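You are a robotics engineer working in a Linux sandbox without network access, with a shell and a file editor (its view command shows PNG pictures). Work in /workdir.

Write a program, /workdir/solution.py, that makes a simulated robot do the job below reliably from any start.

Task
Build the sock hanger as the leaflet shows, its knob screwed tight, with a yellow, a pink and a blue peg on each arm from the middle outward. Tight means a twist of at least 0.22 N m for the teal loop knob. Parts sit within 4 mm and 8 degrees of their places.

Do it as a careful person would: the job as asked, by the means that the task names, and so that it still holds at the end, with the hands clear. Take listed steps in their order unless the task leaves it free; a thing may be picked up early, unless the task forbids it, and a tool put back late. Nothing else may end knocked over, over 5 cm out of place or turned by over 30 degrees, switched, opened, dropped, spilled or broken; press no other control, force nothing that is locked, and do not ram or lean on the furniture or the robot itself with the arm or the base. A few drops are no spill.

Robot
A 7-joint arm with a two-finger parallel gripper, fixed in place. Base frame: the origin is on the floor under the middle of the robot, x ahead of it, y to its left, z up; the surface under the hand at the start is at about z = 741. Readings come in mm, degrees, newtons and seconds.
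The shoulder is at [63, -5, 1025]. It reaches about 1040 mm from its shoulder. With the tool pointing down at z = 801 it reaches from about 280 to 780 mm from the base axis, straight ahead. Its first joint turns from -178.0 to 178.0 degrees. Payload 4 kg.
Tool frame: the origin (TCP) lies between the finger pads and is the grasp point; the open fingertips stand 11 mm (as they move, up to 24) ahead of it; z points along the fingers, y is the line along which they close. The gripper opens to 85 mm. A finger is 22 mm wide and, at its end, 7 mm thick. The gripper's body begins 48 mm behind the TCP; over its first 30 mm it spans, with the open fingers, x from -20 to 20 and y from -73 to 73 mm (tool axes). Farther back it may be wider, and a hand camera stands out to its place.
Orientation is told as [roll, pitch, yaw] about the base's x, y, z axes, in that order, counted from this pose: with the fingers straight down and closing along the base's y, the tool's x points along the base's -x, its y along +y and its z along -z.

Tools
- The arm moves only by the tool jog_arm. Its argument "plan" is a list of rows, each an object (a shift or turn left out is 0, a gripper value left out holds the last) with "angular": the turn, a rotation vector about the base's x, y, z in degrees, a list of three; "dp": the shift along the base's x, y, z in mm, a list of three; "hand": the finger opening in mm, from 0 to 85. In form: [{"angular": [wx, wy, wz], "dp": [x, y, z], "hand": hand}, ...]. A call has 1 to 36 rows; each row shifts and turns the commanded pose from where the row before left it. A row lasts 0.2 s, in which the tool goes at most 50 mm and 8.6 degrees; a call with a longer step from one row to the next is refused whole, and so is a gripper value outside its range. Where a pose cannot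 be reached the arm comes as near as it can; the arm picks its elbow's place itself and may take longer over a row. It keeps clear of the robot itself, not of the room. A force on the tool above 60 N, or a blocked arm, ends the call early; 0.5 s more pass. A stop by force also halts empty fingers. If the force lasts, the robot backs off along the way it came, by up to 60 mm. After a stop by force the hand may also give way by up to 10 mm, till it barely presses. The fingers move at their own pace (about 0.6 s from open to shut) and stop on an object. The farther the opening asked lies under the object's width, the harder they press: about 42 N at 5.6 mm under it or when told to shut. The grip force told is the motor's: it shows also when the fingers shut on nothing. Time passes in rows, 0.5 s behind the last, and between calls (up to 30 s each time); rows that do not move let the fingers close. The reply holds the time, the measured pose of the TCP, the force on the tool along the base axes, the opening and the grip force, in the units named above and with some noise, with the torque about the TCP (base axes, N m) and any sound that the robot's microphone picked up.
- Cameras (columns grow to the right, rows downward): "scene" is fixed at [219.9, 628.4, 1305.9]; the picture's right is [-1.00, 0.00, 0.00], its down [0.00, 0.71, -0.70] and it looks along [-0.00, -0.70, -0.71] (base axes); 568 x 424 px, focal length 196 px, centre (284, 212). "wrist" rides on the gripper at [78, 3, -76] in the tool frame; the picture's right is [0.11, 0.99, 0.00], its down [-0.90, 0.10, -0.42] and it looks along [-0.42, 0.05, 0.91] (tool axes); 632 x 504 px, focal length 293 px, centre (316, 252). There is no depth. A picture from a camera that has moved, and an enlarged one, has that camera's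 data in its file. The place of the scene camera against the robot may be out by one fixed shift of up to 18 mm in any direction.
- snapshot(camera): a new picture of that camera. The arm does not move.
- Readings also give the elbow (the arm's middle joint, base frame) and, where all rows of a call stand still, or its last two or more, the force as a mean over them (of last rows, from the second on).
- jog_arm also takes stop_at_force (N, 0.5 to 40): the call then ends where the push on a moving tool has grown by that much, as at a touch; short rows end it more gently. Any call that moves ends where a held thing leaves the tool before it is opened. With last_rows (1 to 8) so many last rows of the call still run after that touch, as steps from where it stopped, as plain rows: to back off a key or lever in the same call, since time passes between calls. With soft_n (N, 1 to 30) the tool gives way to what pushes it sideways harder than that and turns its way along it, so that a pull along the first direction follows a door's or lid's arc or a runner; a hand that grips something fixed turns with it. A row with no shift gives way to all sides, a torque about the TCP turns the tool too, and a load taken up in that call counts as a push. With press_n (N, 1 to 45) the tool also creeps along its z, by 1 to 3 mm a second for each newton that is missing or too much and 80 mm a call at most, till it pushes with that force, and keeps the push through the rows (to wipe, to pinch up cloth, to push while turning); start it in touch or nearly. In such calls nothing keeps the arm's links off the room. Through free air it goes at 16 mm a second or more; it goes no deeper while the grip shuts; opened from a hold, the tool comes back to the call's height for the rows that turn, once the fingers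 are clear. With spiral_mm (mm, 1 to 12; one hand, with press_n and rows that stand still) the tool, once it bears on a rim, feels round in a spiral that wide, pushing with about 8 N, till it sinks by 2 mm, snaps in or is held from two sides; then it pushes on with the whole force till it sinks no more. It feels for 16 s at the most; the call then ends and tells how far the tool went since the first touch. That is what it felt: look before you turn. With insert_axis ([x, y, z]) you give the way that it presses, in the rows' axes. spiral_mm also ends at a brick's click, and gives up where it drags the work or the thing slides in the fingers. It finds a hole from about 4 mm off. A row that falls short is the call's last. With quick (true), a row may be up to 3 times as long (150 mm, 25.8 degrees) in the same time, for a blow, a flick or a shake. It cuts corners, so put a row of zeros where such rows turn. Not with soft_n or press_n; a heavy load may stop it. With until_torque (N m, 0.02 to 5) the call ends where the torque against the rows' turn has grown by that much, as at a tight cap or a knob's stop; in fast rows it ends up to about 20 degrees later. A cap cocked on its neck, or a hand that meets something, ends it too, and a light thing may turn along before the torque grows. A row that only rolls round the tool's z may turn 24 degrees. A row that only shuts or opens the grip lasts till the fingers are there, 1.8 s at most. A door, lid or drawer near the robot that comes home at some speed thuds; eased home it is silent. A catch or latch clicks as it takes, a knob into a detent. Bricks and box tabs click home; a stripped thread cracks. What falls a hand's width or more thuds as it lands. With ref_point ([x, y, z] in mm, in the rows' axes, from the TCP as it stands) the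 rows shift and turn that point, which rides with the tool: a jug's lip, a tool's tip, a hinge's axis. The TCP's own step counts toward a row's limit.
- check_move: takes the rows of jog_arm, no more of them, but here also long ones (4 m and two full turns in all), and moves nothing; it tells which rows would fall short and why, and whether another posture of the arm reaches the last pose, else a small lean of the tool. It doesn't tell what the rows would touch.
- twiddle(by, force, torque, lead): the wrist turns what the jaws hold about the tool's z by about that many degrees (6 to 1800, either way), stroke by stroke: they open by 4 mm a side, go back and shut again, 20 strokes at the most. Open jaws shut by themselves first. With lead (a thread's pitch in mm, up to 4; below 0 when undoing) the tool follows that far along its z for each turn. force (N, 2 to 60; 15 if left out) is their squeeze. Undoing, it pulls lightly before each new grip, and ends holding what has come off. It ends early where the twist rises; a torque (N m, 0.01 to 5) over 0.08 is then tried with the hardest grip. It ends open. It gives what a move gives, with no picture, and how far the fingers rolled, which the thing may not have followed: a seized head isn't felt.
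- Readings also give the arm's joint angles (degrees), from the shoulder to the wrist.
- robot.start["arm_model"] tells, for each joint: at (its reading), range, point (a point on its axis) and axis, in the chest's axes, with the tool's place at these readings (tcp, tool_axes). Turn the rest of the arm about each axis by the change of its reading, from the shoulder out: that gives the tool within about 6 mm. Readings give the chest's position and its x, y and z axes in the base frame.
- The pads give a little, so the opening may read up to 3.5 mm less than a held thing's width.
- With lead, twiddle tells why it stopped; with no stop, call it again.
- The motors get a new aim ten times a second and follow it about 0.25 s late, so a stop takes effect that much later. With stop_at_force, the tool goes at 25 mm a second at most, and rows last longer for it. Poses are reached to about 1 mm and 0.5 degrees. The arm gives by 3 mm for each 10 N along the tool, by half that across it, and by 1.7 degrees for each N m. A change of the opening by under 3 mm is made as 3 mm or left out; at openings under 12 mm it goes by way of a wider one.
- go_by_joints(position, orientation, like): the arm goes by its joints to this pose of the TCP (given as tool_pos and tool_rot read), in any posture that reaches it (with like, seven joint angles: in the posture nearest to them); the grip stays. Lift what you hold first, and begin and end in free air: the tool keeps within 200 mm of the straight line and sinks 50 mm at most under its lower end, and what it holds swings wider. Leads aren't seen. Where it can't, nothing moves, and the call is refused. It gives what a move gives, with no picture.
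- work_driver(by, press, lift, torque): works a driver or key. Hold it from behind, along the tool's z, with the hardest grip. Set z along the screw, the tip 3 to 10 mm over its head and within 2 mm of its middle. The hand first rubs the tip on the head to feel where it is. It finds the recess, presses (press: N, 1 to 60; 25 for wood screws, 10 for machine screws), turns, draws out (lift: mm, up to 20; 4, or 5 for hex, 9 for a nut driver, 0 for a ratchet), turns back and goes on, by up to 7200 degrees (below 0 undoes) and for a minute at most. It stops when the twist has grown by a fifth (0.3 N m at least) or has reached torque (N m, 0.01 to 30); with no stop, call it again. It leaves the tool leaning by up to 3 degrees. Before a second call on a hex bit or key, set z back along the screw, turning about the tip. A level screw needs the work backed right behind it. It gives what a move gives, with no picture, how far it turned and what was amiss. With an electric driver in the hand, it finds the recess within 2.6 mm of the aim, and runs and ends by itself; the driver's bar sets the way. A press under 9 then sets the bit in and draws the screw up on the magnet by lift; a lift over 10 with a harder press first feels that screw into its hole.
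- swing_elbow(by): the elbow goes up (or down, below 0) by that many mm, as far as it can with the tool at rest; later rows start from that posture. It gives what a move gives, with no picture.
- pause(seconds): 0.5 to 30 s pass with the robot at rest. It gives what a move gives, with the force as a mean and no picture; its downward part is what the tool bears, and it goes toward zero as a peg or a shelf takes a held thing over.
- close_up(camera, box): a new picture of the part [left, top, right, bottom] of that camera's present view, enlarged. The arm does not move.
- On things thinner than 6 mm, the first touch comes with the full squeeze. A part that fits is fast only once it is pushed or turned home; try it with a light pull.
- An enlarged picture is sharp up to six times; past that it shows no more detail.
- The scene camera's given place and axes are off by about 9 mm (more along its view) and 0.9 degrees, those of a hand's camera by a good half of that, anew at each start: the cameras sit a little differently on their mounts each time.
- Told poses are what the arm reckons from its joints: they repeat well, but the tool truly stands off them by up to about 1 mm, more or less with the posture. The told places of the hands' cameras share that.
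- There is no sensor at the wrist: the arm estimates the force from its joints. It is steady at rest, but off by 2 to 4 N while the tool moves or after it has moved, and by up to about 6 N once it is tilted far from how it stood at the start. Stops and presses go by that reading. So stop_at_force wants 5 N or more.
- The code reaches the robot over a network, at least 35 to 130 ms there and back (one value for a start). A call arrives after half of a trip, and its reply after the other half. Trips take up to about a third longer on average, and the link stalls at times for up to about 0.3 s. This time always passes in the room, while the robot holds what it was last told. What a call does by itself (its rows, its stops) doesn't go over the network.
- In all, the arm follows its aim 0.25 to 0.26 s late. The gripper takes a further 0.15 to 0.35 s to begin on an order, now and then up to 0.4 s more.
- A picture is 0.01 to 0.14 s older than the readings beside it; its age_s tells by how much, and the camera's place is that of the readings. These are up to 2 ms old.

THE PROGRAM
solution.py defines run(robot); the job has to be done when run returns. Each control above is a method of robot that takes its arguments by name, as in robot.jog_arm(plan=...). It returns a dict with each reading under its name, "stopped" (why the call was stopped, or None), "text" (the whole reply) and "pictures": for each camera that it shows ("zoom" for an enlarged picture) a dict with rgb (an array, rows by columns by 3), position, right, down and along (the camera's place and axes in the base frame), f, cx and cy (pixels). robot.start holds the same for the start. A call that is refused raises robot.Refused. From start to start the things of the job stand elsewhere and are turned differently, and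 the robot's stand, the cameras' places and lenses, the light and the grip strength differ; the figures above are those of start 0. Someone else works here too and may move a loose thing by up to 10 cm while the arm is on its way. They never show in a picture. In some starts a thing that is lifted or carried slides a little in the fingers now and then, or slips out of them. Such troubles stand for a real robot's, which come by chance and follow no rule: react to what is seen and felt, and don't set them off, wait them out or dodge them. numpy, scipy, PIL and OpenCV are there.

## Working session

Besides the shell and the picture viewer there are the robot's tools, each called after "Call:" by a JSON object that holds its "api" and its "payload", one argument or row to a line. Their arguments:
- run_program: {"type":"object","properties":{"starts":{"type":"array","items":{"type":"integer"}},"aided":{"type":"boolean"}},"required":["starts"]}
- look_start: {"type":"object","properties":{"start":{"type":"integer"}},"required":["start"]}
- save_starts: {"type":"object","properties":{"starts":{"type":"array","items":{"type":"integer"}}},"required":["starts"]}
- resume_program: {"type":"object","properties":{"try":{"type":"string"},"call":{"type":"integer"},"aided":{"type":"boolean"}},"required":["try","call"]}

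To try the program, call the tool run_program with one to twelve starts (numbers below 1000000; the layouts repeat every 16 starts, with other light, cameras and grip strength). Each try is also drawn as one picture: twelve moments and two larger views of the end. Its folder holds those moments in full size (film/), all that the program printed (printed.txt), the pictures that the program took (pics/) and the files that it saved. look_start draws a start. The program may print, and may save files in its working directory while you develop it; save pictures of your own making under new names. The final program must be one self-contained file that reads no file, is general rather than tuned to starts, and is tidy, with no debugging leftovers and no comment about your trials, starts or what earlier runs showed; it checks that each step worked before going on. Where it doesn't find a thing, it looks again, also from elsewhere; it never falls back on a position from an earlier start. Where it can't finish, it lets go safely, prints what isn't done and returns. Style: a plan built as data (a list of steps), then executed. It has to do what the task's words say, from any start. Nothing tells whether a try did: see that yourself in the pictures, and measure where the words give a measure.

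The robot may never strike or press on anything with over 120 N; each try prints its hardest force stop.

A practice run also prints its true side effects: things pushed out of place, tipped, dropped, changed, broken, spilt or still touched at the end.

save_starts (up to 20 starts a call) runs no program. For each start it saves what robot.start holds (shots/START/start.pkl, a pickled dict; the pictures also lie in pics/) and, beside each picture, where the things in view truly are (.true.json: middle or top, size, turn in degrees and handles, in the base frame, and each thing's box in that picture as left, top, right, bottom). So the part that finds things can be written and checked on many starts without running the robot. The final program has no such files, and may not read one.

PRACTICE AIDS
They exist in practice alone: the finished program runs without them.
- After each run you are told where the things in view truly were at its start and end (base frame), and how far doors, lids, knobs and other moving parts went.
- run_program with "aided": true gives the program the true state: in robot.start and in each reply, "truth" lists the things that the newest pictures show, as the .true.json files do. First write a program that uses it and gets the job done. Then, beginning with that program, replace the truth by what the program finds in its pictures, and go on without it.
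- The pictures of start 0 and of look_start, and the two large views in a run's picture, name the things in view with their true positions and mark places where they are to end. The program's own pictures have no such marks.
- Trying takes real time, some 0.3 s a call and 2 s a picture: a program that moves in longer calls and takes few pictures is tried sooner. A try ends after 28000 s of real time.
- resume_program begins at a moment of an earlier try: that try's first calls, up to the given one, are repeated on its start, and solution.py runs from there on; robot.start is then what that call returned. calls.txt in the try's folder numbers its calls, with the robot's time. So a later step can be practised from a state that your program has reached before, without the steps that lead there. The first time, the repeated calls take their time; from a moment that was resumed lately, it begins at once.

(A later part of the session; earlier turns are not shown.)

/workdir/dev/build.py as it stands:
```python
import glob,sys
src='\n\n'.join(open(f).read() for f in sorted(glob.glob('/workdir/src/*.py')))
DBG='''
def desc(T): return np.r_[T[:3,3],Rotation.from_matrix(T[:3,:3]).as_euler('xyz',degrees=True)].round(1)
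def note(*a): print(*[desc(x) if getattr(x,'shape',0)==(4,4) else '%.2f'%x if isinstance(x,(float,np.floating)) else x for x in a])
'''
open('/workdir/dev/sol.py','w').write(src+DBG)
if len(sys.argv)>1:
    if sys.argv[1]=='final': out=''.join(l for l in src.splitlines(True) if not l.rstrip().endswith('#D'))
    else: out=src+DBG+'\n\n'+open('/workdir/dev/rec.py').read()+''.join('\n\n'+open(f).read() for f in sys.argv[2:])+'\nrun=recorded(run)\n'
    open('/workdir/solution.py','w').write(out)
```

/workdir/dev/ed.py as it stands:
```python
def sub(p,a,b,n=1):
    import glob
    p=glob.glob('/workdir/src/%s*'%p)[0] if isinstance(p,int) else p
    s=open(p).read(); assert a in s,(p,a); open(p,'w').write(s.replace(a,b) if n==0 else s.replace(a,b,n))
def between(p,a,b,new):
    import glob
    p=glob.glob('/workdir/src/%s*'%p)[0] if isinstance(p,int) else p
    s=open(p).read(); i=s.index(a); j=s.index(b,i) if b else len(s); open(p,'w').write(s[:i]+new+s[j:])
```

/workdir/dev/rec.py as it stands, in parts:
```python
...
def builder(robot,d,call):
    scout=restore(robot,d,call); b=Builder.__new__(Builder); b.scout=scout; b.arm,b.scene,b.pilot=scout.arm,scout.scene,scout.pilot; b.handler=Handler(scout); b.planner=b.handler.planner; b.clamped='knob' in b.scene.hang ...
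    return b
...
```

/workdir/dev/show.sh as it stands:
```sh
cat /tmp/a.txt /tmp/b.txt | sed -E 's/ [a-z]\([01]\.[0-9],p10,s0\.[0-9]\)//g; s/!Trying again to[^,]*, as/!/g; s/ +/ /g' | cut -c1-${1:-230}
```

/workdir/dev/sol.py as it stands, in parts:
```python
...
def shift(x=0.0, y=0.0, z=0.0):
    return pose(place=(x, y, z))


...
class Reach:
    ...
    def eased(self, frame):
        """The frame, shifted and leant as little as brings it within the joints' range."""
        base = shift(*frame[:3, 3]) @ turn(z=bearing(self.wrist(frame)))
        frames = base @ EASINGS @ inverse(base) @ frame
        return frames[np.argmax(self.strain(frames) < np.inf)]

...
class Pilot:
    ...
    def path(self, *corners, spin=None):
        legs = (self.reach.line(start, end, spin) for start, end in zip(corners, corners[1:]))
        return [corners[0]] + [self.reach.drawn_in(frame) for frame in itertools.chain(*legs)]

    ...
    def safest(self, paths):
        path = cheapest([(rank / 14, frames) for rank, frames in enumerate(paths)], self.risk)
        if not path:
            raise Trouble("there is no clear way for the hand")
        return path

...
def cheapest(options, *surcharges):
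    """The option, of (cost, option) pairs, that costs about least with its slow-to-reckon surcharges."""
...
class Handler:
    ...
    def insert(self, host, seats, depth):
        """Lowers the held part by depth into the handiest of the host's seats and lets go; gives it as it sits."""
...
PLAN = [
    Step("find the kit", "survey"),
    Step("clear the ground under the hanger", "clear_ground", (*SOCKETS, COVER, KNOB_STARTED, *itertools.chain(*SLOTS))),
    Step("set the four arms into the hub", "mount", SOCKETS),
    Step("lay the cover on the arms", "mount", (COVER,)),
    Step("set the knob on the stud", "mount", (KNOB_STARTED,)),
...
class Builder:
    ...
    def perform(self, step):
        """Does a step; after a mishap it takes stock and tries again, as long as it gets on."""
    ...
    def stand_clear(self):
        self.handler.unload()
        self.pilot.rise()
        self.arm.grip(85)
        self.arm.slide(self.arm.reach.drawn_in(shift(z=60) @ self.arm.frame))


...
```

```bash
cd /workdir && cat src/80_builder.py
```

```text
# ---------------------------------------------------------------- the plan

TIGHT = 0.22
THREAD_PITCH = 1.25


@dataclass(frozen=True)
class Place:
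    """Where a part belongs on its host, and how deep it goes in."""
    name: str
    kind: str
    host: str
    depth: float
    x: float = 0.0
    z: float = 0.0
    yaw: float = 0.0

    def seat(self, scale):
        return turn(z=self.yaw) @ shift(scale * self.x, 0, scale * self.z)

    def home(self, scene):
        return scene.hanger[self.host].frame @ self.seat(scene.scale)

    def model(self, scene):
        return Thing(self.kind, scene.kinds[self.kind].shape, self.home(scene))


def goals_at(places, scene):
    return [Goal(place.home(scene) @ turn(z=spin)) for place in places for spin in scene.kinds[place.kind].spins]


@dataclass(frozen=True)
class Step:
    """A method of the builder, with the places that it concerns."""
    title: str
    action: str
    places: tuple = ()


SOCKETS = tuple(Place(f"arm {side + 1}", "arm", "stand", TENON_DEPTH, SOCKET_OFFSET, yaw=90 * side) for side in range(4))
COVER = Place("cover", "cover", "stand", STUD_HEIGHT - BAR_HEIGHT, z=BAR_HEIGHT)
KNOB_STARTED = Place("knob", "knob", "stand", KNOB_LEAD_IN, z=STUD_HEIGHT - KNOB_LEAD_IN)
KNOB = Place("knob", "knob", "stand", 0, z=BAR_HEIGHT + COVER_HEIGHT)
SLOTS = [tuple(Place(f"{peg} on {socket.name}", peg, socket.name, SHANK_LENGTH, SLOT_FIRST + rank * SLOT_PITCH, BAR_HEIGHT)
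               for socket in SOCKETS) for rank, peg in enumerate(PEGS)]
WHOLE = (*SOCKETS, COVER, KNOB, *itertools.chain(*SLOTS))

PLAN = [
    Step("find the kit", "survey"),
    Step("clear the ground under the hanger", "clear_ground", (*SOCKETS, COVER, KNOB_STARTED, *itertools.chain(*SLOTS))),
    Step("set the four arms into the hub", "mount", SOCKETS),
    Step("lay the cover on the arms", "mount", (COVER,)),
    Step("set the knob on the stud", "mount", (KNOB_STARTED,)),
    Step("screw the knob tight", "tighten", (*SOCKETS, COVER, KNOB)),
    Step("hang a yellow peg in each inner slot", "mount", SLOTS[0]),
    Step("hang a pink peg in each middle slot", "mount", SLOTS[1]),
    Step("hang a blue peg in each outer slot", "mount", SLOTS[2]),
    Step("leave the hanger where it stood", "put_back"),
    Step("check the whole hanger", "review", WHOLE),
]


def surely_tight(twists):
    """Whether the latest measures of the twist lie above the mark by more than their noise explains."""
    return any(np.mean(twists[-count:]) - 0.19 / np.sqrt(count) > TIGHT for count in range(2, len(twists) + 1))


class Builder:
    """Carries out the steps of the plan."""

    def __init__(self, robot):
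        self.arm, self.scene = Arm(robot), Scene()
        self.pilot = Pilot(self.arm, self.scene)
        self.scout = Scout(self.pilot)
        self.handler = Handler(self.scout)
        self.planner = self.handler.planner
        self.clamped = False
        self.left_sites = []

    @property
    def handle(self):
        return self.scene.hanger["knob" if self.clamped else "stand"]

    def perform(self, step):
        """Does a step; after a mishap it takes stock and tries again, as long as it gets on."""
        mishaps = []
        while True:
            try:
                if mishaps and step.places:
                    self.recover(step.places)
                return getattr(self, step.action)(*step.places)
            except Trouble as trouble:
                mishaps.append(len(self.scene.hanger))
                if mishaps.count(mishaps[-1]) > 5:
                    raise
                print(f"Trying again to {step.title}, as {trouble}.")

    def recover(self, places):
        self.handler.unload()
        near = self.arm.frame[:3, 3]
        self.step_back()
        empty = [place for place in places if place.name not in self.scene.hanger and self.scout.missing(place.kind)]
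        views = self.view_hanger() if empty else []
        for place in empty:
            part = self.sighting(place, views)
            if part and self.scout.missing(place.kind):
                self.scene.hanger[place.name] = part
                self.inspect(place, views)
        self.scout.restock(near)

    def survey(self):
        self.scout.survey()
        note("scale", self.scene.scale * 100, "table", self.scene.table, "fix", self.arm.fix)  #D

    def foresee(self, filled):
        """A planner for the scene as it will be once these places are filled."""
        later = self.planner.without(*(part for part in self.scene.loose if any(part.kind == place.kind for place in filled)))
        for place in filled:
            later.scene.hanger[place.name] = place.model(later.scene)
        return later

    def clear_ground(self, *places):
        """Moves those parts aside that the growing hanger would keep the hand from."""
        for part in list(self.scene.loose):
            own = [place for place in places if place.kind == part.kind]
            later = self.foresee(places[:places.index(own[0])])
            if part in self.scene.loose and not later.can_take(part) and self.planner.can_take(part):
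                self.shift_for_grip([part], goals_at(own, later.scene), later)

    def mount(self, *places):
        """Fills those places that are empty."""
        def awkward(part):
            return part.frame[2, 2] < 0.7 or np.linalg.norm((part.middle - scene.stand.middle)[:2]) < 200

        scene, name = self.scene, places[0].kind
        for _ in range(len(places) + 6):
            empty = [place for place in places if place.name not in scene.hanger]
            if not empty:
                return
            save_state(self.scout, name)  #D
            parts, goals = [part for part in scene.loose if part.kind == name], goals_at(empty, scene)
            move = self.planner.choose(filter(awkward, parts), goals) or self.planner.choose(parts, goals)
            if not move:
                if parts and (self.shift_for_grip(parts, goals) or self.make_room(parts, goals)):
                    continue
                raise Trouble(f"the {name} is out of the hand's reach" if parts else f"one {name} is missing")
            place = min(empty, key=lambda place: gap(place.home(scene), move.goal.frame)[0])
            host, seats = scene.hanger[place.host], [place.seat(scene.scale) @ turn(z=spin) for spin in scene.kinds[name].spins]
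            self.handler.take(move)
            scene.hanger[place.name] = self.handler.insert(host, seats, scene.scale * place.depth)
            self.inspect(place, [self.arm.look(scene.hanger[place.name].points, 15)])
        raise Trouble(f"no grip suits the {name}")

    def shift_for_grip(self, parts, goals, later=None):
        """Lays one of the parts down anew, if it can then be gripped as the goals require."""
        move = next(filter(None, (self.planner.stopover(part, goals, later) for part in parts)), None)
        if move:
            self.handler.take(move)
            self.handler.set_down([move.goal])
            self.scout.restock(move.goal.frame[:3, 3])
        return bool(move)

    def make_room(self, parts, goals):
        """Sets the hanger a little aside, if that lets the hand get at one of the parts."""
        site = self.planner.sidestep(self.handle, parts, goals)
        if site is not None:
            left = self.scene.stand.frame
            self.handler.carry_hanger(self.handle, site)
            self.left_sites.append(left)
            self.step_back()
            self.scout.restock(parts[0].middle)
        return site is not None

    def put_back(self):
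        while self.left_sites:
            self.handler.carry_hanger(self.handle, self.left_sites[-1])
            self.left_sites.pop()
            self.step_back()

    def sighting(self, place, views):
        """The part that the views show in its place or part way in, or None."""
        scene = self.scene
        part = scene.hanger.get(place.name, place.model(scene))
        seen = scene.locate(part, views, (2, 2, 2, 3, 3, 5), [rise * UP for rise in np.arange(5, place.depth - 8, 6)])
        note("  sighting", place.name, inverse(place.home(self.scene)) @ seen.frame, seen.quality)  #D
        return seen if seen.quality > 0.5 else None

    def seated(self, place, part):
        """Whether the part sits in its place; arms and cover lie a little askew till they are clamped."""
        home, spins = place.home(self.scene), self.scene.kinds[place.kind].spins
        skews = [gap(home @ turn(z=spin), part.frame)[1] for spin in spins]
        skew = angle(home[:3, 2], part.frame[:3, 2]) if len(spins) > 2 else min(skews)
        leeway = 2.7 if place.kind in PEGS else 4 if self.clamped else 6
        return np.linalg.norm(part.middle - part.at(home).middle) < leeway and skew < 8

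    def inspect(self, place, views):
        """Makes sure that a part sits in its place, with a closer look and a push if need be."""
        scene, part = self.scene, self.scene.hanger[place.name]
        seen = self.sighting(place, views)
        for closer in range(3):
            if seen and self.seated(place, seen) and (closer or seen.quality > 0.65):
                break
            if closer:
                if not seen or seen.frame[2, 2] < 0.95 or not scene.kinds[place.kind].pushes:
                    break
                part.frame = seen.frame
                self.handler.push_home(part, place.home(scene))
            self.step_back()
            seen = self.sighting(place, self.scout.two_views(part.middle, part.radius + 10))
        part.frame = (seen or part).frame
        if not seen or not self.seated(place, seen):
            del scene.hanger[place.name]
            scene.loose += [part] if seen else []
            raise Trouble(f"the {place.name} is not in its place")
        if self.clamped:
            self.square_up()

    def square_up(self):
        """Notes that the clamped parts lie level in their places; only their turn about the vertical has play."""
        for place in WHOLE:
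            if place.name in self.scene.hanger:
                part = self.scene.hanger[place.name]
                part.frame = shift(*place.home(self.scene)[:3, 3]) @ turn(z=bearing(part.frame[:3, 0]))

    def step_back(self):
        self.pilot.rise()
        self.arm.grip(85)
        self.scout.check_hanger()

    def view_hanger(self):
        views = self.scout.two_views(self.scene.stand.frame[:3, 3], 180)
        seen = self.scene.fit_hanger(self.scene.stand.frame, views)
        if seen.quality > 0.6:
            self.scene.move_hanger(seen.frame)
        return views

    def tighten(self, *clamped):
        """Runs the knob down its thread, then turns it on by small steps till the twist is enough."""
        arm, scene, knob = self.arm, self.scene, self.scene.hanger["knob"]
        save_state(self.scout, "tighten")  #D
        knob.frame = shift(*scene.stand.frame[:2, 3], knob.frame[2, 3]) @ turn(z=bearing(knob.frame[:3, 0]))
        upright = [grip for grip in scene.kinds["knob"].grips if grip.frame[2, 2] < -0.999]
        grip = cheapest([(abs(arm.reach.joints(knob.frame @ grip.frame)[6] - 60), grip) for grip in upright],
                        lambda grip: 0 if self.planner.play(knob, grip) else np.inf)
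        if not grip:
            raise Trouble("the hand has no room over the knob")
        self.handler.reach_for(knob, grip, (1, 1, 1, 0.01, 0.01, 10))
        twists = []
        if any(arm.do("twiddle", by=720, force=20, torque=0.1, lead=THREAD_PITCH)["stopped"] for _ in range(6)):
            start = pose((knob.frame @ grip.frame)[:3, :3], arm.frame[:3, 3])
            while len(twists) < 30 and not surely_tight(twists):
                arm.follow(arm.reach.line(arm.frame, start, arm.spin_to(start)))
                twists.append(arm.wring(grip.width + 10))
        note("twists", np.array(twists), arm.force)  #D
        self.handler.let_go(grip.width)
        self.pilot.rise()
        arm.grip(85)
        if twists:
            self.square_up()
        self.scout.check_hanger()
        views = self.view_hanger()
        knob.frame = best(fit(knob.at(knob.frame @ turn(z=yaw)), views, (1, 1, 3, 1, 1, 15), 3, scene.things(knob))
                          for yaw in range(0, 180, 20)).frame
        if not surely_tight(twists):
            raise Trouble("the knob does not get tight")
        self.clamped = True
        for place in clamped:
            self.inspect(place, views)

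    def review(self, *places):
        """Looks the hanger over, after hanging up any peg that has come off."""
        for place in places:
            self.mount(place)
        self.step_back()
        views = self.view_hanger()
        for place in places:
            self.inspect(place, views)

    def stand_clear(self):
        self.handler.unload()
        self.pilot.rise()
        self.arm.grip(85)
        self.arm.slide(self.arm.reach.drawn_in(shift(z=60) @ self.arm.frame))


def run(robot):
    builder, steps = Builder(robot), list(PLAN)
    try:
        while steps:
            builder.perform(steps[0])
            steps.pop(0)
        print("The hanger is built.")
    except Trouble as trouble:
        print(f"Stopped, as {trouble}. Not done: {'; '.join(step.title for step in steps)}.")
    try:
        builder.stand_clear()
    except Trouble as trouble:
        print(f"The hand is not clear, as {trouble}.")
```

```bash
cd /workdir && cat src/50_pilot.py src/60_scout.py
```

```text
# ---------------------------------------------------------------- getting about

CRUISE, HEADROOM = 255.0, 80.0


class Pilot:
    """Takes the hand, and what it holds, through the scene without touching anything."""

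    def __init__(self, arm, scene):
        self.arm, self.scene, self.reach = arm, scene, arm.reach

    def moving(self, frame):
        return [hand_at(frame, self.arm.opening)] + self.arm.load(frame)

    def room(self, frame):
        return min(self.scene.clearance(thing) for thing in (*self.moving(frame), self.reach.forearm(frame)))

    def path(self, *corners, spin=None):
        legs = (self.reach.line(start, end, spin) for start, end in zip(corners, corners[1:]))
        return [corners[0]] + [self.reach.drawn_in(frame) for frame in itertools.chain(*legs)]

    def risk(self, frames):
        """Zero for a way that is easy on the joints and keeps well clear, infinite for one that may touch."""
        ends = [(frame[:3, 3], self.room(frame)) for frame in (frames[0], frames[-1])]
        squeeze = 0
        for frame in itertools.chain(*(self.reach.line(a, b, step=14) for a, b in zip(frames, frames[1:]))):
            room = self.room(frame)
            needed, wished = (min(most, *(there - 2 + slope * np.linalg.norm(frame[:3, 3] - end) for end, there in ends))
                              for most, slope in ((4, 0.01), (22, 0.2)))
            if room < needed:
                return np.inf
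            squeeze = max(squeeze, wished - room)
        return squeeze / 8 + 2 * any(self.reach.strain(frame) == np.inf for frame in frames[3:])

    def safest(self, paths):
        path = cheapest([(rank / 14, frames) for rank, frames in enumerate(paths)], self.risk)
        if not path:
            raise Trouble("there is no clear way for the hand")
        return path

    def climb(self, start):
        """The way from a frame up to where all that moves is higher than the hanger."""
        rise = self.scene.table + CRUISE - min(thing.bottom for thing in self.moving(start))
        if rise < 5:
            return [start]
        heading = bearing(-start[:3, 2])
        steps = [np.zeros(3), -50 * start[:3, 2]]
        steps += [carry(turn(z=heading + side), (length, 0, 5)) for length in (45, 90, 145, 18)
                  for side in sorted(range(-135, 181, 45), key=abs)]
        return self.safest(self.path(start, shift(*step) @ start, self.reach.eased(shift(*step[:2], max(rise, step[2])) @ start))
                           for step in steps)

    def near(self, goal):
        distance, degrees = gap(self.arm.frame, goal)
        return distance < 15 and degrees < 4

    def go(self, frames, strict=True):
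        if len(frames) > 1:
            stopped = self.arm.follow(frames[1:])
            if stopped or (strict and not self.near(frames[-1])):
                self.reach.missed.append(frames[-1])
                if self.arm.wound_up:
                    self.arm.do("swing_elbow", by=200)
                raise Trouble(f"the arm does not get where it is sent ({stopped or 'it falls short'})")

    def rise(self):
        self.go(self.climb(self.arm.frame))

    def hover(self, goal):
        """Goes to a safe height over the goal; by the joints, high up, if the straight way winds the arm up."""
        self.rise()
        start, end = self.arm.frame, self.climb(goal)[-1]
        spin, paths = self.arm.spin_to(end), []
        for extra in (0, 40, 80, 130, 180):
            up, over = (self.reach.drawn_in(shift(z=extra) @ frame) for frame in (start, end))
            paths.append(self.path(start, up)[:-1] + self.path(up, over, spin=spin) + self.path(over, end)[1:])
        self.go(self.safest(paths), strict=False)
        if self.arm.wound_up or not self.near(end):
            self.go(self.path(self.arm.frame, shift(z=HEADROOM) @ self.arm.frame), strict=False)
            self.arm.by_joints(self.reach.drawn_in(shift(z=HEADROOM) @ end))
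            self.go(self.path(self.arm.frame, end))

    def travel(self, goal):
        descent = self.climb(goal)[::-1]
        distance, degrees = gap(self.arm.frame, descent[0])
        if distance > 5 or degrees > 2:
            self.hover(goal)
        self.go(descent)

    def viewpoints(self, middle, distance, spins):
        """Tool frames whose camera has the point in the clear part of its picture."""
        sights = [unit(np.array([-0.17, aside, 1])) for aside in ((0, -0.5, 0.5) if self.arm.held else (0,))]
        for lean, side, spin, sight in itertools.product(range(-30, 61, 15), range(-40, 41, 20), spins, sights):
            frame = turn(z=bearing(self.reach.outward(middle))) @ turn(side, -lean) @ turn(z=spin) @ DOWN
            yield shift(*middle - carry(frame, distance * sight + self.arm.mount[:3, 3])) @ frame, carry(frame, sight)

    def look_at(self, points, distance, earlier=(), spins=range(60, 301, 30), but=()):
        """Takes a picture of the points, from another side than the earlier views."""
        middle, options = points.mean(0), []
        for frame, sight in self.viewpoints(middle, distance, spins):
            cost = 2 * self.reach.strain(frame) + (angle(sight, -UP) / 35) ** 2
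            if cost < np.inf:
                cost += gap(self.arm.frame, frame)[0] / 500 + abs(self.arm.spin_to(frame)) / 250
                cost += sum(4 * np.exp(-(angle(sight, middle - view.eye) / 24) ** 2) for view in earlier)
                options.append((cost, frame))

        def hidden(frame):
            if self.room(frame) < 20:
                return np.inf
            return 6 * np.mean(~self.arm.vantage(frame).shows(points, self.scene.things(*but)))

        frame = cheapest(options, hidden)
        if frame is None:
            raise Trouble("the camera cannot get a view")
        self.travel(frame)
        return self.arm.look(points)


def cheapest(options, *surcharges):
    """The option, of (cost, option) pairs, that costs about least with its slow-to-reckon surcharges."""
    to_beat, choice = np.inf, None
    for cost, option in sorted(options, key=lambda pair: pair[0]):
        for surcharge in surcharges:
            if cost < to_beat:
                cost += surcharge(option)
        if cost < to_beat:
            to_beat, choice = cost - 0.12, option
    return choice
# ---------------------------------------------------------------- finding things

KIT = {"arm": 4, "cover": 1, "knob": 1, **dict.fromkeys(PEGS, 4)}
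SWEEPS = [(520, (70, 47, 24, 1)), (440, (-50, -25, 0, 25, 50, 75))]
ROUND_THE_HUB = [(270, 210), (270, 270), (200, 210), (90, 210), (90, 270), (150, 240)]


class Scout:
    """Looks about and keeps the scene up to date."""

    def __init__(self, pilot):
        self.pilot, self.arm, self.scene = pilot, pilot.arm, pilot.scene
        self.overviews = []

    def survey(self):
        """Finds the stand, the leaflet, the rack and the tray, with the parts on them."""
        self.arm.grip(85)
        self.overviews = []
        wanted = {"leaflet": self.find_leaflet, "rack": self.find_rack, "tray": self.find_tray}
        for radius, bearings in SWEEPS:
            for heading in bearings:
                self.pilot.travel(shift(*self.arm.reach.shoulder[:2], self.scene.table + 390) @ turn(z=heading)
                                  @ shift(radius) @ turn(y=-10) @ turn(z=-90) @ DOWN)
                self.overviews.append(self.arm.look())
            try:
                if not self.scene.hanger:
                    self.find_stand()
                for name, finder in wanted.items():
                    if name not in self.scene.fixtures:
                        self.scene.fixtures[name] = finder()
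                return
            except Trouble as trouble:
                print(f"Looking again, as {trouble}.")
        raise Trouble("the kit was not found")

    def find_stand(self):
        """Finds the stand and, on it, the camera's seat and colour cast and the kit's size."""
        arm, scene = self.arm, self.scene
        sightings = [(view, find_hub(view, (*view.eye[:2], ROUGH_TABLE + HUB_HEIGHT), 330)) for view in self.overviews]
        if not any(hub for _, hub in sightings):
            raise Trouble("the stand is not in sight")
        top, close = best(hub for _, hub in sightings if hub).frame[:3, 3], []
        for spin, distance in 3 * ROUND_THE_HUB:
            close.append(self.pilot.look_at(top + circle(55, 0), distance, close[-4:], [spin]))
            hub = find_hub(close[-1], top, 70)
            sightings += [(close[-1], hub)] if hub else []
            hub = hub or find_hub(arm.look(), top, 180)
            top = hub.frame[:3, 3] if hub else top
            sightings = [(view, hub) for view, hub in sightings if hub and np.linalg.norm((hub.frame[:3, 3] - top)[:2]) < 35]
            if sum(view in close for view, _ in sightings) >= 5:
                fix, hub, scale, sway = calibrate(sightings)
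                note("calibrate", len(sightings), fix, hub, scale * 100, sway)  #D
                if sway < 1.5 and abs(scale - 1) < 0.1:
                    break
                sightings = sightings[-4:]
        else:
            raise Trouble("the views of the stand do not agree")
        scene.hanger = {"stand": Thing("stand", stand_shape(scale), hub),
                        "foot": Thing("foot", foot_shape(scale), hub @ shift(z=-scale * HUB_HEIGHT))}
        scene.table, scene.scale, scene.kinds = hub[2, 3] - scale * HUB_HEIGHT, scale, kinds_of(scale)
        close = [view for view, _ in sightings[-5:]]
        for view in close:
            view.correct(fix, 1)
        white = np.median(colours_at(carry(hub, scale * circle(HUB_RADIUS - 3, 0)), close), axis=0)
        arm.fix, arm.balance = fix, white.mean() / white
        for view in self.overviews:
            view.correct(fix, arm.balance)

    def find_leaflet(self):
        leaflet = find_leaflet(self.overviews, np.r_[self.scene.stand.middle[:2], self.scene.table])
        if leaflet.quality < 0.5:
            raise Trouble("the leaflet is not in sight")
        return leaflet

    def under(self, view):
        return np.r_[view.eye[:2], self.scene.table]

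    def find_rack(self):
        def likeliest(racks, views):
            return max(racks, key=lambda rack: 8 * rack.quality + len(scene.pegs_on(rack, views)))

        scene = self.scene
        racks = [rack for view in self.overviews for rack in scene.mats("rack", [view], self.under(view), 420)]
        if racks:
            rack = likeliest(racks, self.overviews)
            views = self.two_views(rack.middle + 35 * UP, 160)
            rack = likeliest([fit(rack.at(rack.frame @ shift(x)), views, ON_TABLE, 8) for x in range(-96, 97, 8)], views)
            pegs = scene.pegs_on(rack, views)
            note("rack", rack.frame, rack.quality, len(pegs))  #D
            if len(pegs) > 8:
                scene.loose += pegs
                return rack
        raise Trouble("the rack of pegs is not in sight")

    def find_tray(self):
        scene = self.scene
        arms = [fit(guess, [view]) for view in self.overviews
                for guess in scene.spots("arm", [view], self.under(view), 380)[:12]]
        if not arms or best(arms).quality < 0.4:
            raise Trouble("the arms are not in sight")
        middle = np.median([arm.middle for arm in arms if arm.quality > 0.75 * best(arms).quality], axis=0)
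        middle += 35 * self.arm.reach.outward(middle)
        views = self.two_views(middle, 220)
        for name in ("arm", "cover", "knob"):
            self.take_stock(name, views, middle, 260)
        trays = scene.mats("tray", views, middle, 260)
        if not trays or best(trays).quality < 0.5:
            raise Trouble("the tray is not in sight")
        scene.fixtures["post"] = Thing("post", post_shape(scene.scale), best(trays).frame)
        return best(trays)

    def two_views(self, middle, radius):
        views = []
        for _ in range(2):
            views.append(self.pilot.look_at(middle + circle(radius, 0, 16), 170 + 0.85 * radius, views,
                                            but=self.scene.loose))
        return views

    def missing(self, name):
        return KIT[name] - sum(thing.kind == name for thing in self.scene.things() + self.arm.load(self.arm.frame))

    def take_stock(self, name, views, middle, half):
        """Notes the parts of a kind that the views show, with a closer look at doubtful ones."""
        scene = self.scene
        for part in scene.find(name, views, middle, half):
            if not self.missing(name):
                break
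            if part.quality < 0.8:
                closer = self.two_views(part.middle, part.radius + 15)
                part = best([part] + scene.find(name, closer, part.middle, part.radius + 40))
            note("stock", name, part.frame, part.quality)  #D
            if part.quality > 0.6:
                scene.loose.append(part.at(scene.rested(part)))

    def restock(self, near):
        """Looks round a point, then elsewhere, till every part of the kit is accounted for."""
        scene = self.scene
        tray, rack = (scene.fixtures[name].middle for name in ("tray", "rack"))
        low = [np.r_[place[:2], scene.table + 20] for place in (near, scene.stand.middle, tray, rack, *near + circle(210, 0, 6))]
        for middle in low[:4] + [scene.stand.middle + 45 * UP, rack + 77 * UP] + low[4:]:
            try:
                views = self.two_views(middle, 170)
            except Trouble:
                continue
            scene.track(scene.fixtures["tray"], [scene.fixtures["post"]], views)
            scene.track(scene.fixtures["rack"], list(filter(hangs, scene.loose)), views)
            for part in list(scene.loose):
                core, others = carry(part.frame, part.shape.core), scene.things(part)
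                if not hangs(part) and all(view.shows(core, others).mean() > 0.5 for view in views):
                    seen = scene.refit(part, views, (6, 6, 6, 6, 6, 6))
                    part.frame = scene.rested(seen)
                    if seen.quality < 0.6:
                        scene.loose.remove(part)
            for peg in scene.pegs_on(scene.fixtures["rack"], views):
                known = any(np.linalg.norm(peg.middle - part.middle) < 15 for part in scene.loose)
                if self.missing(peg.kind) and not known and scene.refit(peg, views, HANGING).quality > 0.55:
                    scene.loose.append(peg)
            for name in filter(self.missing, KIT):
                self.take_stock(name, views, middle, 200)
            if not any(map(self.missing, KIT)):
                return

    def check_hanger(self, glance=False):
        """Makes sure of where the hanger stands; tells whether it has been moved.

        A glance is skipped where the camera has no good view of it.
        """
        scene, before = self.scene, self.scene.stand.frame
        points = np.vstack([carry(thing.frame, thing.shape.case.points) for thing in scene.hanger.values()])
        if glance and self.arm.vantage(self.arm.frame).shows(scene.hanger["foot"].points).mean() < 0.6:
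            return False
        seen = scene.fit_hanger(before, [self.arm.look(points)])
        note("  hanger", inverse(before) @ seen.frame, seen.quality)  #D
        if seen.quality > 0.6 and glance:
            return False
        for _ in range(2):
            if seen.quality < 0.6:
                seen = scene.find_hanger(self.two_views(before[:3, 3], 260))
                note("  hanger sought", inverse(before) @ seen.frame, seen.quality)  #D
        if seen.quality < 0.5:
            raise Trouble("the stand is not in sight")
        scene.move_hanger(seen.frame)
        return max(gap(before, seen.frame)) > 3
```

```bash
cd /workdir && cat src/40_arm.py; cat dev/t56.py
```

```text
# ---------------------------------------------------------------- the arm

EMPTY = 4.0
GIVE = 0.3
EASINGS = np.array([shift(20 * out) @ turn(8 * side, 8 * lean)
                    for out, side, lean in sorted(itertools.product(range(-4, 5), repeat=3), key=np.linalg.norm)])


def tool_frame(reading):
    return pose(Rotation.from_euler("xyz", reading["tool_rot"], degrees=True).as_matrix(), reading["tool_pos"]) @ DOWN


def lean_and_spin(frame):
    """Splits a tool orientation into a spin about the vertical and a lean away from it."""
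    lean = swing(-UP, frame[:3, 2])
    return turn_between(np.eye(4), lean), bearing((inverse(lean) @ frame @ DOWN)[:3, 0])


class Reach:
    """An elbow-up model of the arm, for judging poses before the robot is asked."""

    def __init__(self, start):
        model = start["arm_model"]
        base, shoulder, _, elbow, _, wrist, _ = np.array(model["point"])
        self.shoulder = np.array([base[0], base[1], shoulder[2]]) + start["chest position"]
        self.upper = np.linalg.norm(elbow - shoulder)
        self.fore = np.linalg.norm(wrist - elbow)
        self.hand = np.linalg.norm(model["tcp"] - wrist)
        self.missed = []

    def wrist(self, frames):
        return frames[..., :3, 3] - self.hand * frames[..., :3, 2] - self.shoulder

    def outward(self, point):
        return unit((point - self.shoulder) * (1, 1, 0))

    def joints(self, frames):
        """The seven joint angles for a frame or for each of a stack of frames."""
        wrist = self.wrist(frames)
        x, y, z = np.split(wrist, 3, axis=-1)
        bend = np.arccos(np.clip((x * x + y * y + z * z - self.upper ** 2 - self.fore ** 2) / (2 * self.upper * self.fore), -1, 1))
        pitch = np.arctan2(np.hypot(x, y), z) + np.arctan2(self.upper * np.sin(bend), self.fore + self.upper * np.cos(bend))
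        out = unit(wrist * (1, 1, 0))
        forearm = np.stack([out * np.cos(pitch) - UP * np.sin(pitch), np.cross(UP, out), out * np.sin(pitch) + UP * np.cos(pitch)], -2)
        rest = (forearm @ frames[..., :3, :3])[..., None, :, :]
        return np.degrees(np.concatenate([
            np.arctan2(y, x), pitch - bend, 0 * bend, bend, -np.arctan2(rest[..., 1, 2], rest[..., 0, 2]),
            np.arccos(np.clip(rest[..., 2, 2], -1, 1)), np.arctan2(rest[..., 2, 1], rest[..., 2, 0])], -1))

    def strain(self, frames):
        """Zero for a comfortable pose, infinite beyond the joints' ends; it grows toward them and toward missed goals."""
        bend, twist, flex, roll = np.moveaxis(self.joints(frames), -1, 0)[3:]
        shares = np.array([(36 - bend) / 20, (bend - 122) / 18, (abs(twist) - 70) / 50,
                           (35 - flex) / 20, (flex - 102) / 11, (abs(roll) - 140) / 32])
        apart = (np.linalg.norm((self.wrist(frames) - self.wrist(goal))[..., :2], axis=-1) for goal in self.missed)
        return np.where(shares > 1, np.inf, np.maximum(shares, 0) ** 2).sum(0) + sum(3 * np.exp(-far / 80) for far in apart)

    def forearm(self, frame):
        heading, pitch, _, bend = self.joints(frame)[:4]
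        return Thing("forearm", FOREARM, shift(*self.shoulder + self.wrist(frame)) @ turn(z=heading) @ turn(y=pitch + bend))

    def eased(self, frame):
        """The frame, shifted and leant as little as brings it within the joints' range."""
        base = shift(*frame[:3, 3]) @ turn(z=bearing(self.wrist(frame)))
        frames = base @ EASINGS @ inverse(base) @ frame
        return frames[np.argmax(self.strain(frames) < np.inf)]

    def drawn_in(self, frame):
        """The frame, moved level toward the shoulder as far as the arm's length demands."""
        wrist = self.wrist(frame)
        excess = np.hypot(*wrist[:2]) - np.sqrt((0.99 * (self.upper + self.fore)) ** 2 - wrist[2] ** 2)
        return shift(*(-max(excess, 0) * unit(wrist * (1, 1, 0)))) @ frame

    def winding(self, frame, joints):
        """The tool's spin, counted with the full turn that these joint angles stand for."""
        rough = bearing(self.wrist(frame)) + 0.7 * joints[4] + joints[6] - 180
        return rough + wrap(lean_and_spin(frame)[1] - rough)

    def line(self, start, goal, spin=None, step=40.0):
        """Frames, one a row, from start to goal; spin is the turn about the vertical on the way."""
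        (lean, first), (last_lean, last) = lean_and_spin(start), lean_and_spin(goal)
        spin = wrap(last - first) if spin is None else spin
        rows = int(max(gap(start, goal)[0] / step, (abs(spin) + np.linalg.norm(last_lean - lean)) / 8)) + 1
        return [shift(*(start[:3, 3] + share * (goal - start)[:3, 3])) @ turn(*(lean + share * (last_lean - lean)))
                @ turn(z=first + share * spin) @ DOWN for share in np.arange(1, rows + 1) / rows]


class Arm:
    """The robot's controls in terms of frames, and its wrist camera."""

    def __init__(self, robot):
        self.robot = robot
        self.reading = robot.start
        self.held = None
        self.reach = Reach(robot.start)
        self.lens = View(robot.snapshot(camera="wrist")["pictures"]["wrist"])
        self.mount = inverse(self.frame) @ self.lens.told
        self.fix = np.eye(4)
        self.balance = np.ones(3)

    @property
    def frame(self):
        return tool_frame(self.reading)

    @property
    def opening(self):
        return self.reading["opening"]

    @property
    def force(self):
        return np.array(self.reading.get("mean force", self.reading["ft_force"]))

    @property
    def twist(self):
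        return self.reading["wrist_torque"][2]

    @property
    def wound_up(self):
        """Whether the elbow has drifted far to one side."""
        return abs(self.reading["joint angles"][2]) > 40

    def load(self, frame):
        """What the fingers hold, as a list, with the tool at that frame."""
        return [self.held.at(frame @ self.held.frame)] if self.held else []

    def do(self, control, **arguments):
        try:
            self.reading = getattr(self.robot, control)(**arguments)
        except self.robot.Refused as refusal:
            raise Trouble(f"{control} was refused: {refusal}") from None
        if self.held and self.opening < EMPTY:
            lost, self.held = self.held, None
            raise Trouble(f"the {lost.kind} slipped out of the fingers")
        return self.reading

    def rows(self, frames):
        rows, here = [], self.frame
        for frame in frames:
            distance, degrees = gap(here, frame)
            parts = int(max(distance / 49, degrees / 8.5)) + 1
            rows += parts * [{"dp": ((frame - here)[:3, 3] / parts).tolist(),
                              "angular": (turn_between(here, frame) / parts).tolist()}]
            here = frame
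        return rows

    def follow(self, frames, **options):
        """Goes through the frames and settles; gives the reason if the robot stopped short."""
        rows = self.rows(frames) + [{}, {}]
        for first in range(0, len(rows), 36):
            if self.do("jog_arm", plan=rows[first:first + 36], **options)["stopped"]:
                break
        return self.reading["stopped"]

    def slide(self, goal, step=40.0, **options):
        return self.follow(self.reach.line(self.frame, goal, step=step), **options)

    def creep(self, goal, force=7.0):
        """Moves slowly to the goal; tells whether it got there without meeting anything."""
        way, free = unit((goal - self.frame)[:3, 3]), self.force
        for _ in range(2):
            if not self.slide(goal, 5, stop_at_force=force):
                return True
            note("  creep stop", gap(self.frame, goal), free, self.force, self.reading["ft_force"])  #D
            if (free - self.force) @ way > 0.7 * force:
                break
        return False

    def stir(self, radius):
        """Feels round in a level spiral, keeping the push that the hand has, and ends in its middle."""
        turns = np.linspace(0, 3, 31)[1:]
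        self.follow([shift(*carry(turn(z=360 * done), (radius * min(1, done / 2), 0, 0))) @ self.frame for done in turns]
                    + [self.frame])

    def press(self, floor, free):
        """Pushes down, at most to the floor, then takes the push off; tells whether it met a firm stop."""
        push = 0.0
        for _ in range(40):
            height = self.frame[2, 3]
            self.follow([shift(z=-1.2) @ self.frame])
            push, sunk = (self.force - free)[2], height - self.frame[2, 3]
            if push > 16 or (push > 8 and sunk < 0.6) or self.frame[2, 3] < floor:
                break
        note("  pressed", _, self.frame[2, 3] - floor, push)  #D
        self.follow([shift(z=GIVE * push) @ self.frame])
        return push > 4

    def wring(self, opening):
        """Grips, turns clockwise till that gets hard, and opens; gives the twist that the fingers bore.

        The torque reading drifts as the arm moves, so the twist is its change on letting go.
        """
        self.grip(0)
        twists = [self.twist]
        while len(twists) < 9 and twists[-1] - twists[0] < 0.38:
            self.follow([self.frame @ turn(z=3)])
            twists.append(self.twist)
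        self.grip(opening)
        note("  wring", np.array(twists), self.twist)  #D
        return twists[-1] - self.twist

    def spin_to(self, goal):
        """The turn about the vertical that leads to the goal within the wrist's range."""
        return self.reach.winding(goal, self.reach.joints(goal)) - self.reach.winding(self.frame, self.reading["joint angles"])

    def by_joints(self, goal):
        """Goes to the goal, if the robot finds a way, and ends with the elbow up."""
        orientation = Rotation.from_matrix((goal @ DOWN)[:3, :3]).as_euler("xyz", degrees=True)
        with contextlib.suppress(self.robot.Refused):
            self.reading = self.robot.go_by_joints(position=goal[:3, 3].tolist(), orientation=orientation.tolist(),
                                                   like=self.reach.joints(goal).tolist())
        note("  by joints", self.reading["joint angles"], self.reach.joints(goal), REC.log[-1][2].get("refused"))  #D

    def grip(self, opening):
        self.do("jog_arm", plan=[{"hand": float(np.clip(opening, 0, 85))}, {}, {}])

    def vantage(self, frame):
        """The camera of the whole picture with the tool at that frame."""
        view = copy.copy(self.lens)
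        view.frame = frame @ self.mount @ self.fix
        view.blockers = [Thing("fingers", finger_shape(round(self.opening)), frame)] + self.load(frame)
        return view

    def look(self, points=None, margin=8.0):
        """A picture, enlarged to the given points with a margin in mm round them."""
        whole = self.vantage(self.frame)
        middle, size = whole.size / 2, whole.size
        if points is not None:
            pixels = np.clip(whole.project(points), 0, whole.size)
            border = margin * whole.focus / max(carry(inverse(whole.frame), points)[:, 2].min(), 80)
            size = whole.size * np.clip(((np.ptp(pixels, axis=0) + 2 * border) / whole.size).max(), 1 / 6, 1)
            middle = np.clip((pixels.min(0) + pixels.max(0)) / 2, size / 2, whole.size - size / 2)
        corners = np.r_[middle - size / 2, middle + size / 2].round().astype(int).tolist()
        view = View(self.robot.close_up(camera="wrist", box=corners)["pictures"]["zoom"], self.fix, self.balance)
        view.tool = view.told @ inverse(self.mount)
        view.blockers = self.vantage(view.tool).blockers
        return view
from t54 import *
for i,(tag,b,p) in enumerate(cases(int(sys.argv[2]))):
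    if i%2==int(sys.argv[1]):
        b.clamped=True; play(b,[PLAN[6+PEGS.index(p.kind)],PLAN[9]],tag) if len(sys.argv)<4 or tag in sys.argv else 0
```

```bash
cd /workdir && python3 - <<'E'
import sys
sys.path.insert(0,'dev')
from ed import *
sub(50,'''        path = cheapest([(rank / 14, frames) for rank, frames in enumerate(paths)], self.risk)
        if not path:
''','''        path = cheapest([(rank / 14, frames) for rank, frames in enumerate(paths)], self.risk)
        if not path:
            self.reach.missed.append(paths[0][0])
''')
sub(50,'''        return self.safest(self.path(start, shift(*step) @ start, self.reach.eased(shift(*step[:2], max(rise, step[2])) @ start))
                           for step in steps)''','''        return self.safest([self.path(start, shift(*step) @ start, self.reach.eased(shift(*step[:2], max(rise, step[2])) @ start))
                            for step in steps])''')
E
python3 dev/build.py && time (python3 dev/dry2.py 0 1 0 1 2 3 4 5 6 7 >/tmp/a.txt & python3 dev/dry2.py 0 1 8 9 10 11 12 13 14 15 >/tmp/b.txt; wait; sh dev/show.sh); cat dev/x_lift.py
```

```text
0/0 ok 11s short 0
1/0 ok 10s short 0 k(0.6,p5,s0.0)
2/0 ok 13s short 0 a(1.3,p2.5,s0.1) a(3.7,p10,s0.1) DOWN[498 599 777 0 0 16]
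3/0 ok 11s short 0 a(0.8,p2.5,s0.0) a(0.8,p3.5,s0.0) a(3.0,p10,s0.0) b(8.3,p10,s0.0)
4/0 ok 23s short 0 DOWN[637 168 750 0 0 -5] a(0.0,p7,s0.0) a(1.4,p2.5,s0.0) DOWN[518 508 786 0 0 -5]
5/0 ok 13s short 0 DOWN[ 565 506 776 -174 90 0]
6/0 ok 16s short 0 DOWN[554 257 742 82 0 43] a(2.0,p10,s0.0) k(1.0,p7,s0.0) b(2.6,p10,s0.0)
7/0 ok 10s short 0 a(0.0,p3.5,s0.0)
8/0 ok 12s short 0 a(0.1,p2.5,s0.0) a(0.1,p2.5,s0.0) a(2.8,p10,s0.0) DOWN[459 553 787 0 0 -28]
9/0 ok 12s short 0 a(0.0,p2.5,s0.0) a(2.9,p10,s0.0) DOWN[478 538 768 0 0 -16]
10/0 ok 34s short 0 a(0.1,p7,s0.0) a(2.8,p10,s0.1) DOWN[477 470 776 0 0 -4] k(8.0,p10,s0.7) DOWN[495 358 757 34 90 0] DOWN[ 501 68 757 -116 90 0]
11/0 ok 16s short 0 a(3.4,p10,s0.0) DOWN[470 600 778 0 0 31] DOWN[538 578 767 131 -90 0]
12/0 ok 17s short 0 DOWN[ 547 123 762 90 60 -177] a(0.1,p7,s0.0)
13/0 ok 14s short 0 a(0.3,p2.5,s0.0) DOWN[461 544 785 0 0 7] DOWN[461 544 785 0 0 7] p(0.3,p10,s1.0)
14/0 ok 13s short 0 a(3.0,p2.5,s0.0) DOWN[550 559 776 0 0 176] a(3.1,p10,s0.0)
15/0 ok 12s short 0 a(3.5,p10,s0.0) DOWN[488 544 776 0 0 17]
def run(robot):
    b=builder(robot,'021_start29',475); arm,sc=b.arm,b.scene; knob=sc.hanger['knob']
    new=shift(-40)@sc.stand.frame@turn(z=28); way=new@inverse(sc.stand.frame)
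    move=b.planner.choose([knob],[Goal(way@knob.frame)]); note(move.grip.frame)
    b.handler.reach_for(knob,move.grip,(1,1,1,.01,.01,10)); arm.grip(0); start=arm.frame
    def rep(tag): note(tag,arm.frame,arm.force,arm.reading['wrist_torque'],arm.opening,arm.reading['grasp_force'],[(t['centre'],t['yaw'],t['tilt']) for t in REC.truth if 'stand' in t['name']])
    rep('shut')
    for k in range(5): arm.slide(shift(z=2.5)@arm.frame); rep('up')
    arm.slide(way@arm.frame,10); rep('moved')
    arm.do('pause',seconds=10); rep('waited')
    for w in (29,30.5): arm.grip(w); rep('looser')
    arm.grip(0)
    for k in range(5): arm.slide(shift(z=-2.5)@arm.frame); rep('down')
    sc.move_hanger(new); b.handler.let_go(move.grip.width); rep('free'); b.step_back()
    b.perform(PLAN[6])
real	2m12.336s
user	3m59.156s
sys	0m0.383s
```

```bash
cd /workdir && grep -n "def builder" -A22 dev/*.py | head -50; cat > dev/x_carry.py <<'E'
def run(robot):
    b=builder(robot,'021_start29',475); b.clamped=True
    for step in PLAN[6:]:
        note("STEP",step.title); b.perform(step)
    print("The hanger is built.")
    b.stand_clear()
E
python3 dev/build.py dev dev/x_carry.py
```

```text
dev/rec.py:41:def builder(robot,d,call):
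dev/rec.py-42-    scout=restore(robot,d,call); b=Builder.__new__(Builder); b.scout=scout; b.arm,b.scene,b.pilot=scout.arm,scout.scene,scout.pilot; b.handler=Handler(scout); b.planner=b.handler.planner; b.clamped='knob' in b.scene.hanger; b.left_sites=[]
dev/rec.py-43-    return b
dev/rec.py-44-def truth(*names):
dev/rec.py-45-    for t in REC.truth or ():
dev/rec.py-46-        if any(n in t['name'] for n in names): note('   TRUTH',{k:v for k,v in t.items() if k not in('box','boxes')})
```

Call:
{"api": "resume_program", "payload": {
  "try": "021_start29",
  "call": 475,
  "aided": true
}}

```text
start 29: the program ran to its end; ended at 1796 s after 497 calls; force stops 1, the hardest at 60 N; side effects: none; picture: runs/023_start29/film.png
truly, at the start (base frame, mm): sock hanger stand middle [618.0, 322.0, 844.0], turned -145.0 degrees; teal hanger arm middle [500.0, 687.0, 779.0], turned 7.0 degrees; teal hanger arm middle [512.0, 647.0, 779.0], turned 9.0 degrees; teal hanger arm middle [512.0, 583.0, 779.0], turned 7.0 degrees; teal hanger arm middle [525.0, 525.0, 779.0], turned 20.0 degrees; white hub cover middle [645.0, 673.0, 770.0], turned 26.0 degrees; teal loop knob middle [668.0, 579.0, 780.0], turned 6.0 degrees; yellow hanging peg middle [731.0, 56.0, 797.0], turned 99.0 degrees; yellow hanging peg middle [580.0, -16.0, 797.0], turned 99.0 degrees; yellow hanging peg middle [644.0, 90.0, 797.0], turned 99.0 degrees; yellow hanging peg middle [715.0, 149.0, 797.0], turned -74.0 degrees; pink hanging peg middle [565.0, 77.0, 797.0], turned 108.0 degrees; pink hanging peg middle [738.0, 10.0, 797.0], turned 95.0 degrees; pink hanging peg middle [573.0, 30.0, 797.0], turned 99.0 degrees; pink hanging peg middle [636.0, 136.0, 797.0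], turned -73.0 degrees; blue hanging peg middle [659.0, -3.0, 797.0], turned -77.0 degrees
truly, at the end (base frame, mm): sock hanger stand middle [618.0, 323.0, 844.0], turned 171.0 degrees; teal hanger arm middle [545.0, 273.0, 900.0], turned -145.0 degrees; teal hanger arm middle [671.0, 252.0, 899.0], turned -53.0 degrees; teal hanger arm middle [690.0, 376.0, 900.0], turned 37.0 degrees; teal hanger arm middle [567.0, 396.0, 899.0], turned 125.0 degrees; white hub cover middle [617.0, 323.0, 921.0], turned -142.0 degrees; teal loop knob middle [618.0, 323.0, 947.0], turned -140.0 degrees; yellow hanging peg middle [578.0, 381.0, 899.0], turned -54.0 degrees; yellow hanging peg middle [676.0, 365.0, 899.0], turned -143.0 degrees; yellow hanging peg middle [560.0, 284.0, 899.0], turned 35.0 degrees; yellow hanging peg middle [660.0, 266.0, 899.0], turned 127.0 degrees; pink hanging peg middle [555.0, 412.0, 899.0], turned 125.0 degrees; pink hanging peg middle [683.0, 237.0, 899.0], turned 126.0 degrees; pink hanging peg middle [706.0, 388.0, 899.0], turned 37.0 degrees; pink hanging peg middle [530.0, 262.0, 899.0], turned -146.0 degrees; blue hanging peg middle [706.0, 207.0, 899.0], turned -53.0 degrees
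solution.py:2006: UserWarning: Gimbal lock detected. Setting third angle to zero since it is not possible to uniquely determine all angles.
  note("set down", move.goal.frame)  #D
solution.py:1863: UserWarning: Gimbal lock detected. Setting third angle to zero since it is not possible to uniquely determine all angles.
  note("take", part.kind, part.frame, "grip", grip.frame, grip.width, grip.cost, self.planner.play(part, grip))  #D
```

View /workdir/runs/023_start29/film.png

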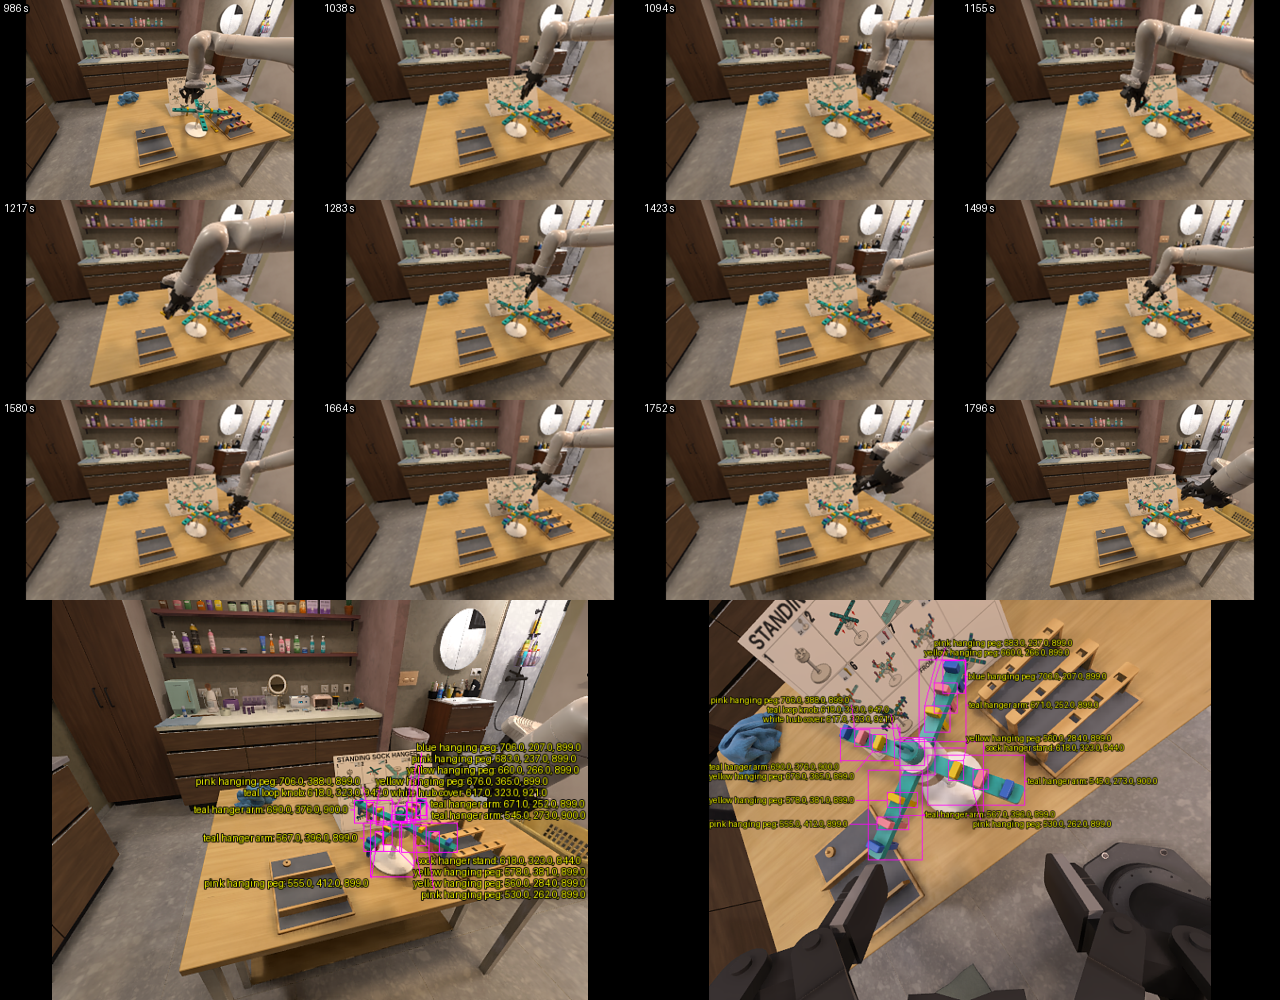

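```bash
cd /workdir && grep -v "^\[[0-9]*\]   " runs/023_start29/out.txt | cut -c1-220 | head -60; grep -n -i "force\|stop" runs/023_start29/calls.txt | head
```

```text
[2] STEP hang a yellow peg in each inner slot
[2] SAVED yellow peg
[2] carry hanger [ -0.   0.  -0.   0.   0. -40.]
[28] SAVED yellow peg
[28] take yellow peg [590.5 194.6 755.7 -84.1  85.3 106.1] grip [-15.1  -0.7 -17.8  90.   -0.   96. ] 61.99 6.02 10
[40] set down [544.4 537.7 765.3  53.   90.    0. ]
[55] SAVED yellow peg
[55] take yellow peg [544.5 539.6 764.8  77.1  88.3  24.9] grip [-19.7   0.    6.8  -0.   90.    0. ] 23.53 4.00 7
[67] set down [519.4 541.3 765.3 143.   90.    0. ]
[82] SAVED yellow peg
[82] take yellow peg [ 520.1  541.7  764.7   37.9   88.3 -105.2] grip [-22.1   0.   11.9 180.   66.  180. ] 23.53 4.28 5
[94] set down [581.2 -16.6 815.    0.   -0.   99.5]
[118] SAVED yellow peg
[118] take yellow peg [581.2 -16.6 815.   -0.    0.  -80.5] grip [ -0.   -2.7  28.3 180.  -12.   90. ] 11.28 0.07 10
[153] STEP hang a pink peg in each middle slot
[153] SAVED pink peg
[153] take pink peg [636.4 136.4 815.1  -0.    0.  -80.5] grip [  0.    0.   26.5 180.    0.   90. ] 11.28 0.00 10
[187] SAVED pink peg
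[187] take pink peg [565.5  76.6 815.1  -0.    0.  -80.5] grip [  0.    0.   26.5 180.    0.   90. ] 11.28 0.00 10
[231] SAVED pink peg
[231] take pink peg [738.7   9.9 814.9  -0.    0.  -80.5] grip [ -0.   -2.7  28.3 180.  -12.   90. ] 11.28 0.07 10
[266] SAVED pink peg
[266] take pink peg [573.4  30.  815.1  -0.    0.  -80.5] grip [  5.1   0.   28.6 180.   24.    0. ] 23.53 1.28 10
[306] STEP hang a blue peg in each outer slot
[306] SAVED blue peg
[306] take blue peg [723.  103.1 815.   -0.    0.  -80.5] grip [  0.    0.   26.5 180.    0.   90. ] 11.28 0.00 10
[340] SAVED blue peg
[340] take blue peg [652.1  43.2 815.   -0.    0.  -80.5] grip [  0.    0.   26.5 180.    0.   90. ] 11.28 0.00 10
[375] SAVED blue peg
[375] take blue peg [660.   -3.4 815.   -0.    0.  -80.5] grip [ -0.   -2.7  28.3 180.  -12.   90. ] 11.28 0.07 10
[410] SAVED blue peg
[410] take blue peg [557.7 123.2 815.2  -0.    0.  -80.5] grip [  5.1   0.   28.6 180.  -24.  180. ] 23.53 8.28 10
[447] STEP leave the hanger where it stood
[447] carry hanger [ 0.  -0.2  0.  -0.  -0.  40. ]
[471] STEP check the whole hanger
[494] The hanger is built.
```

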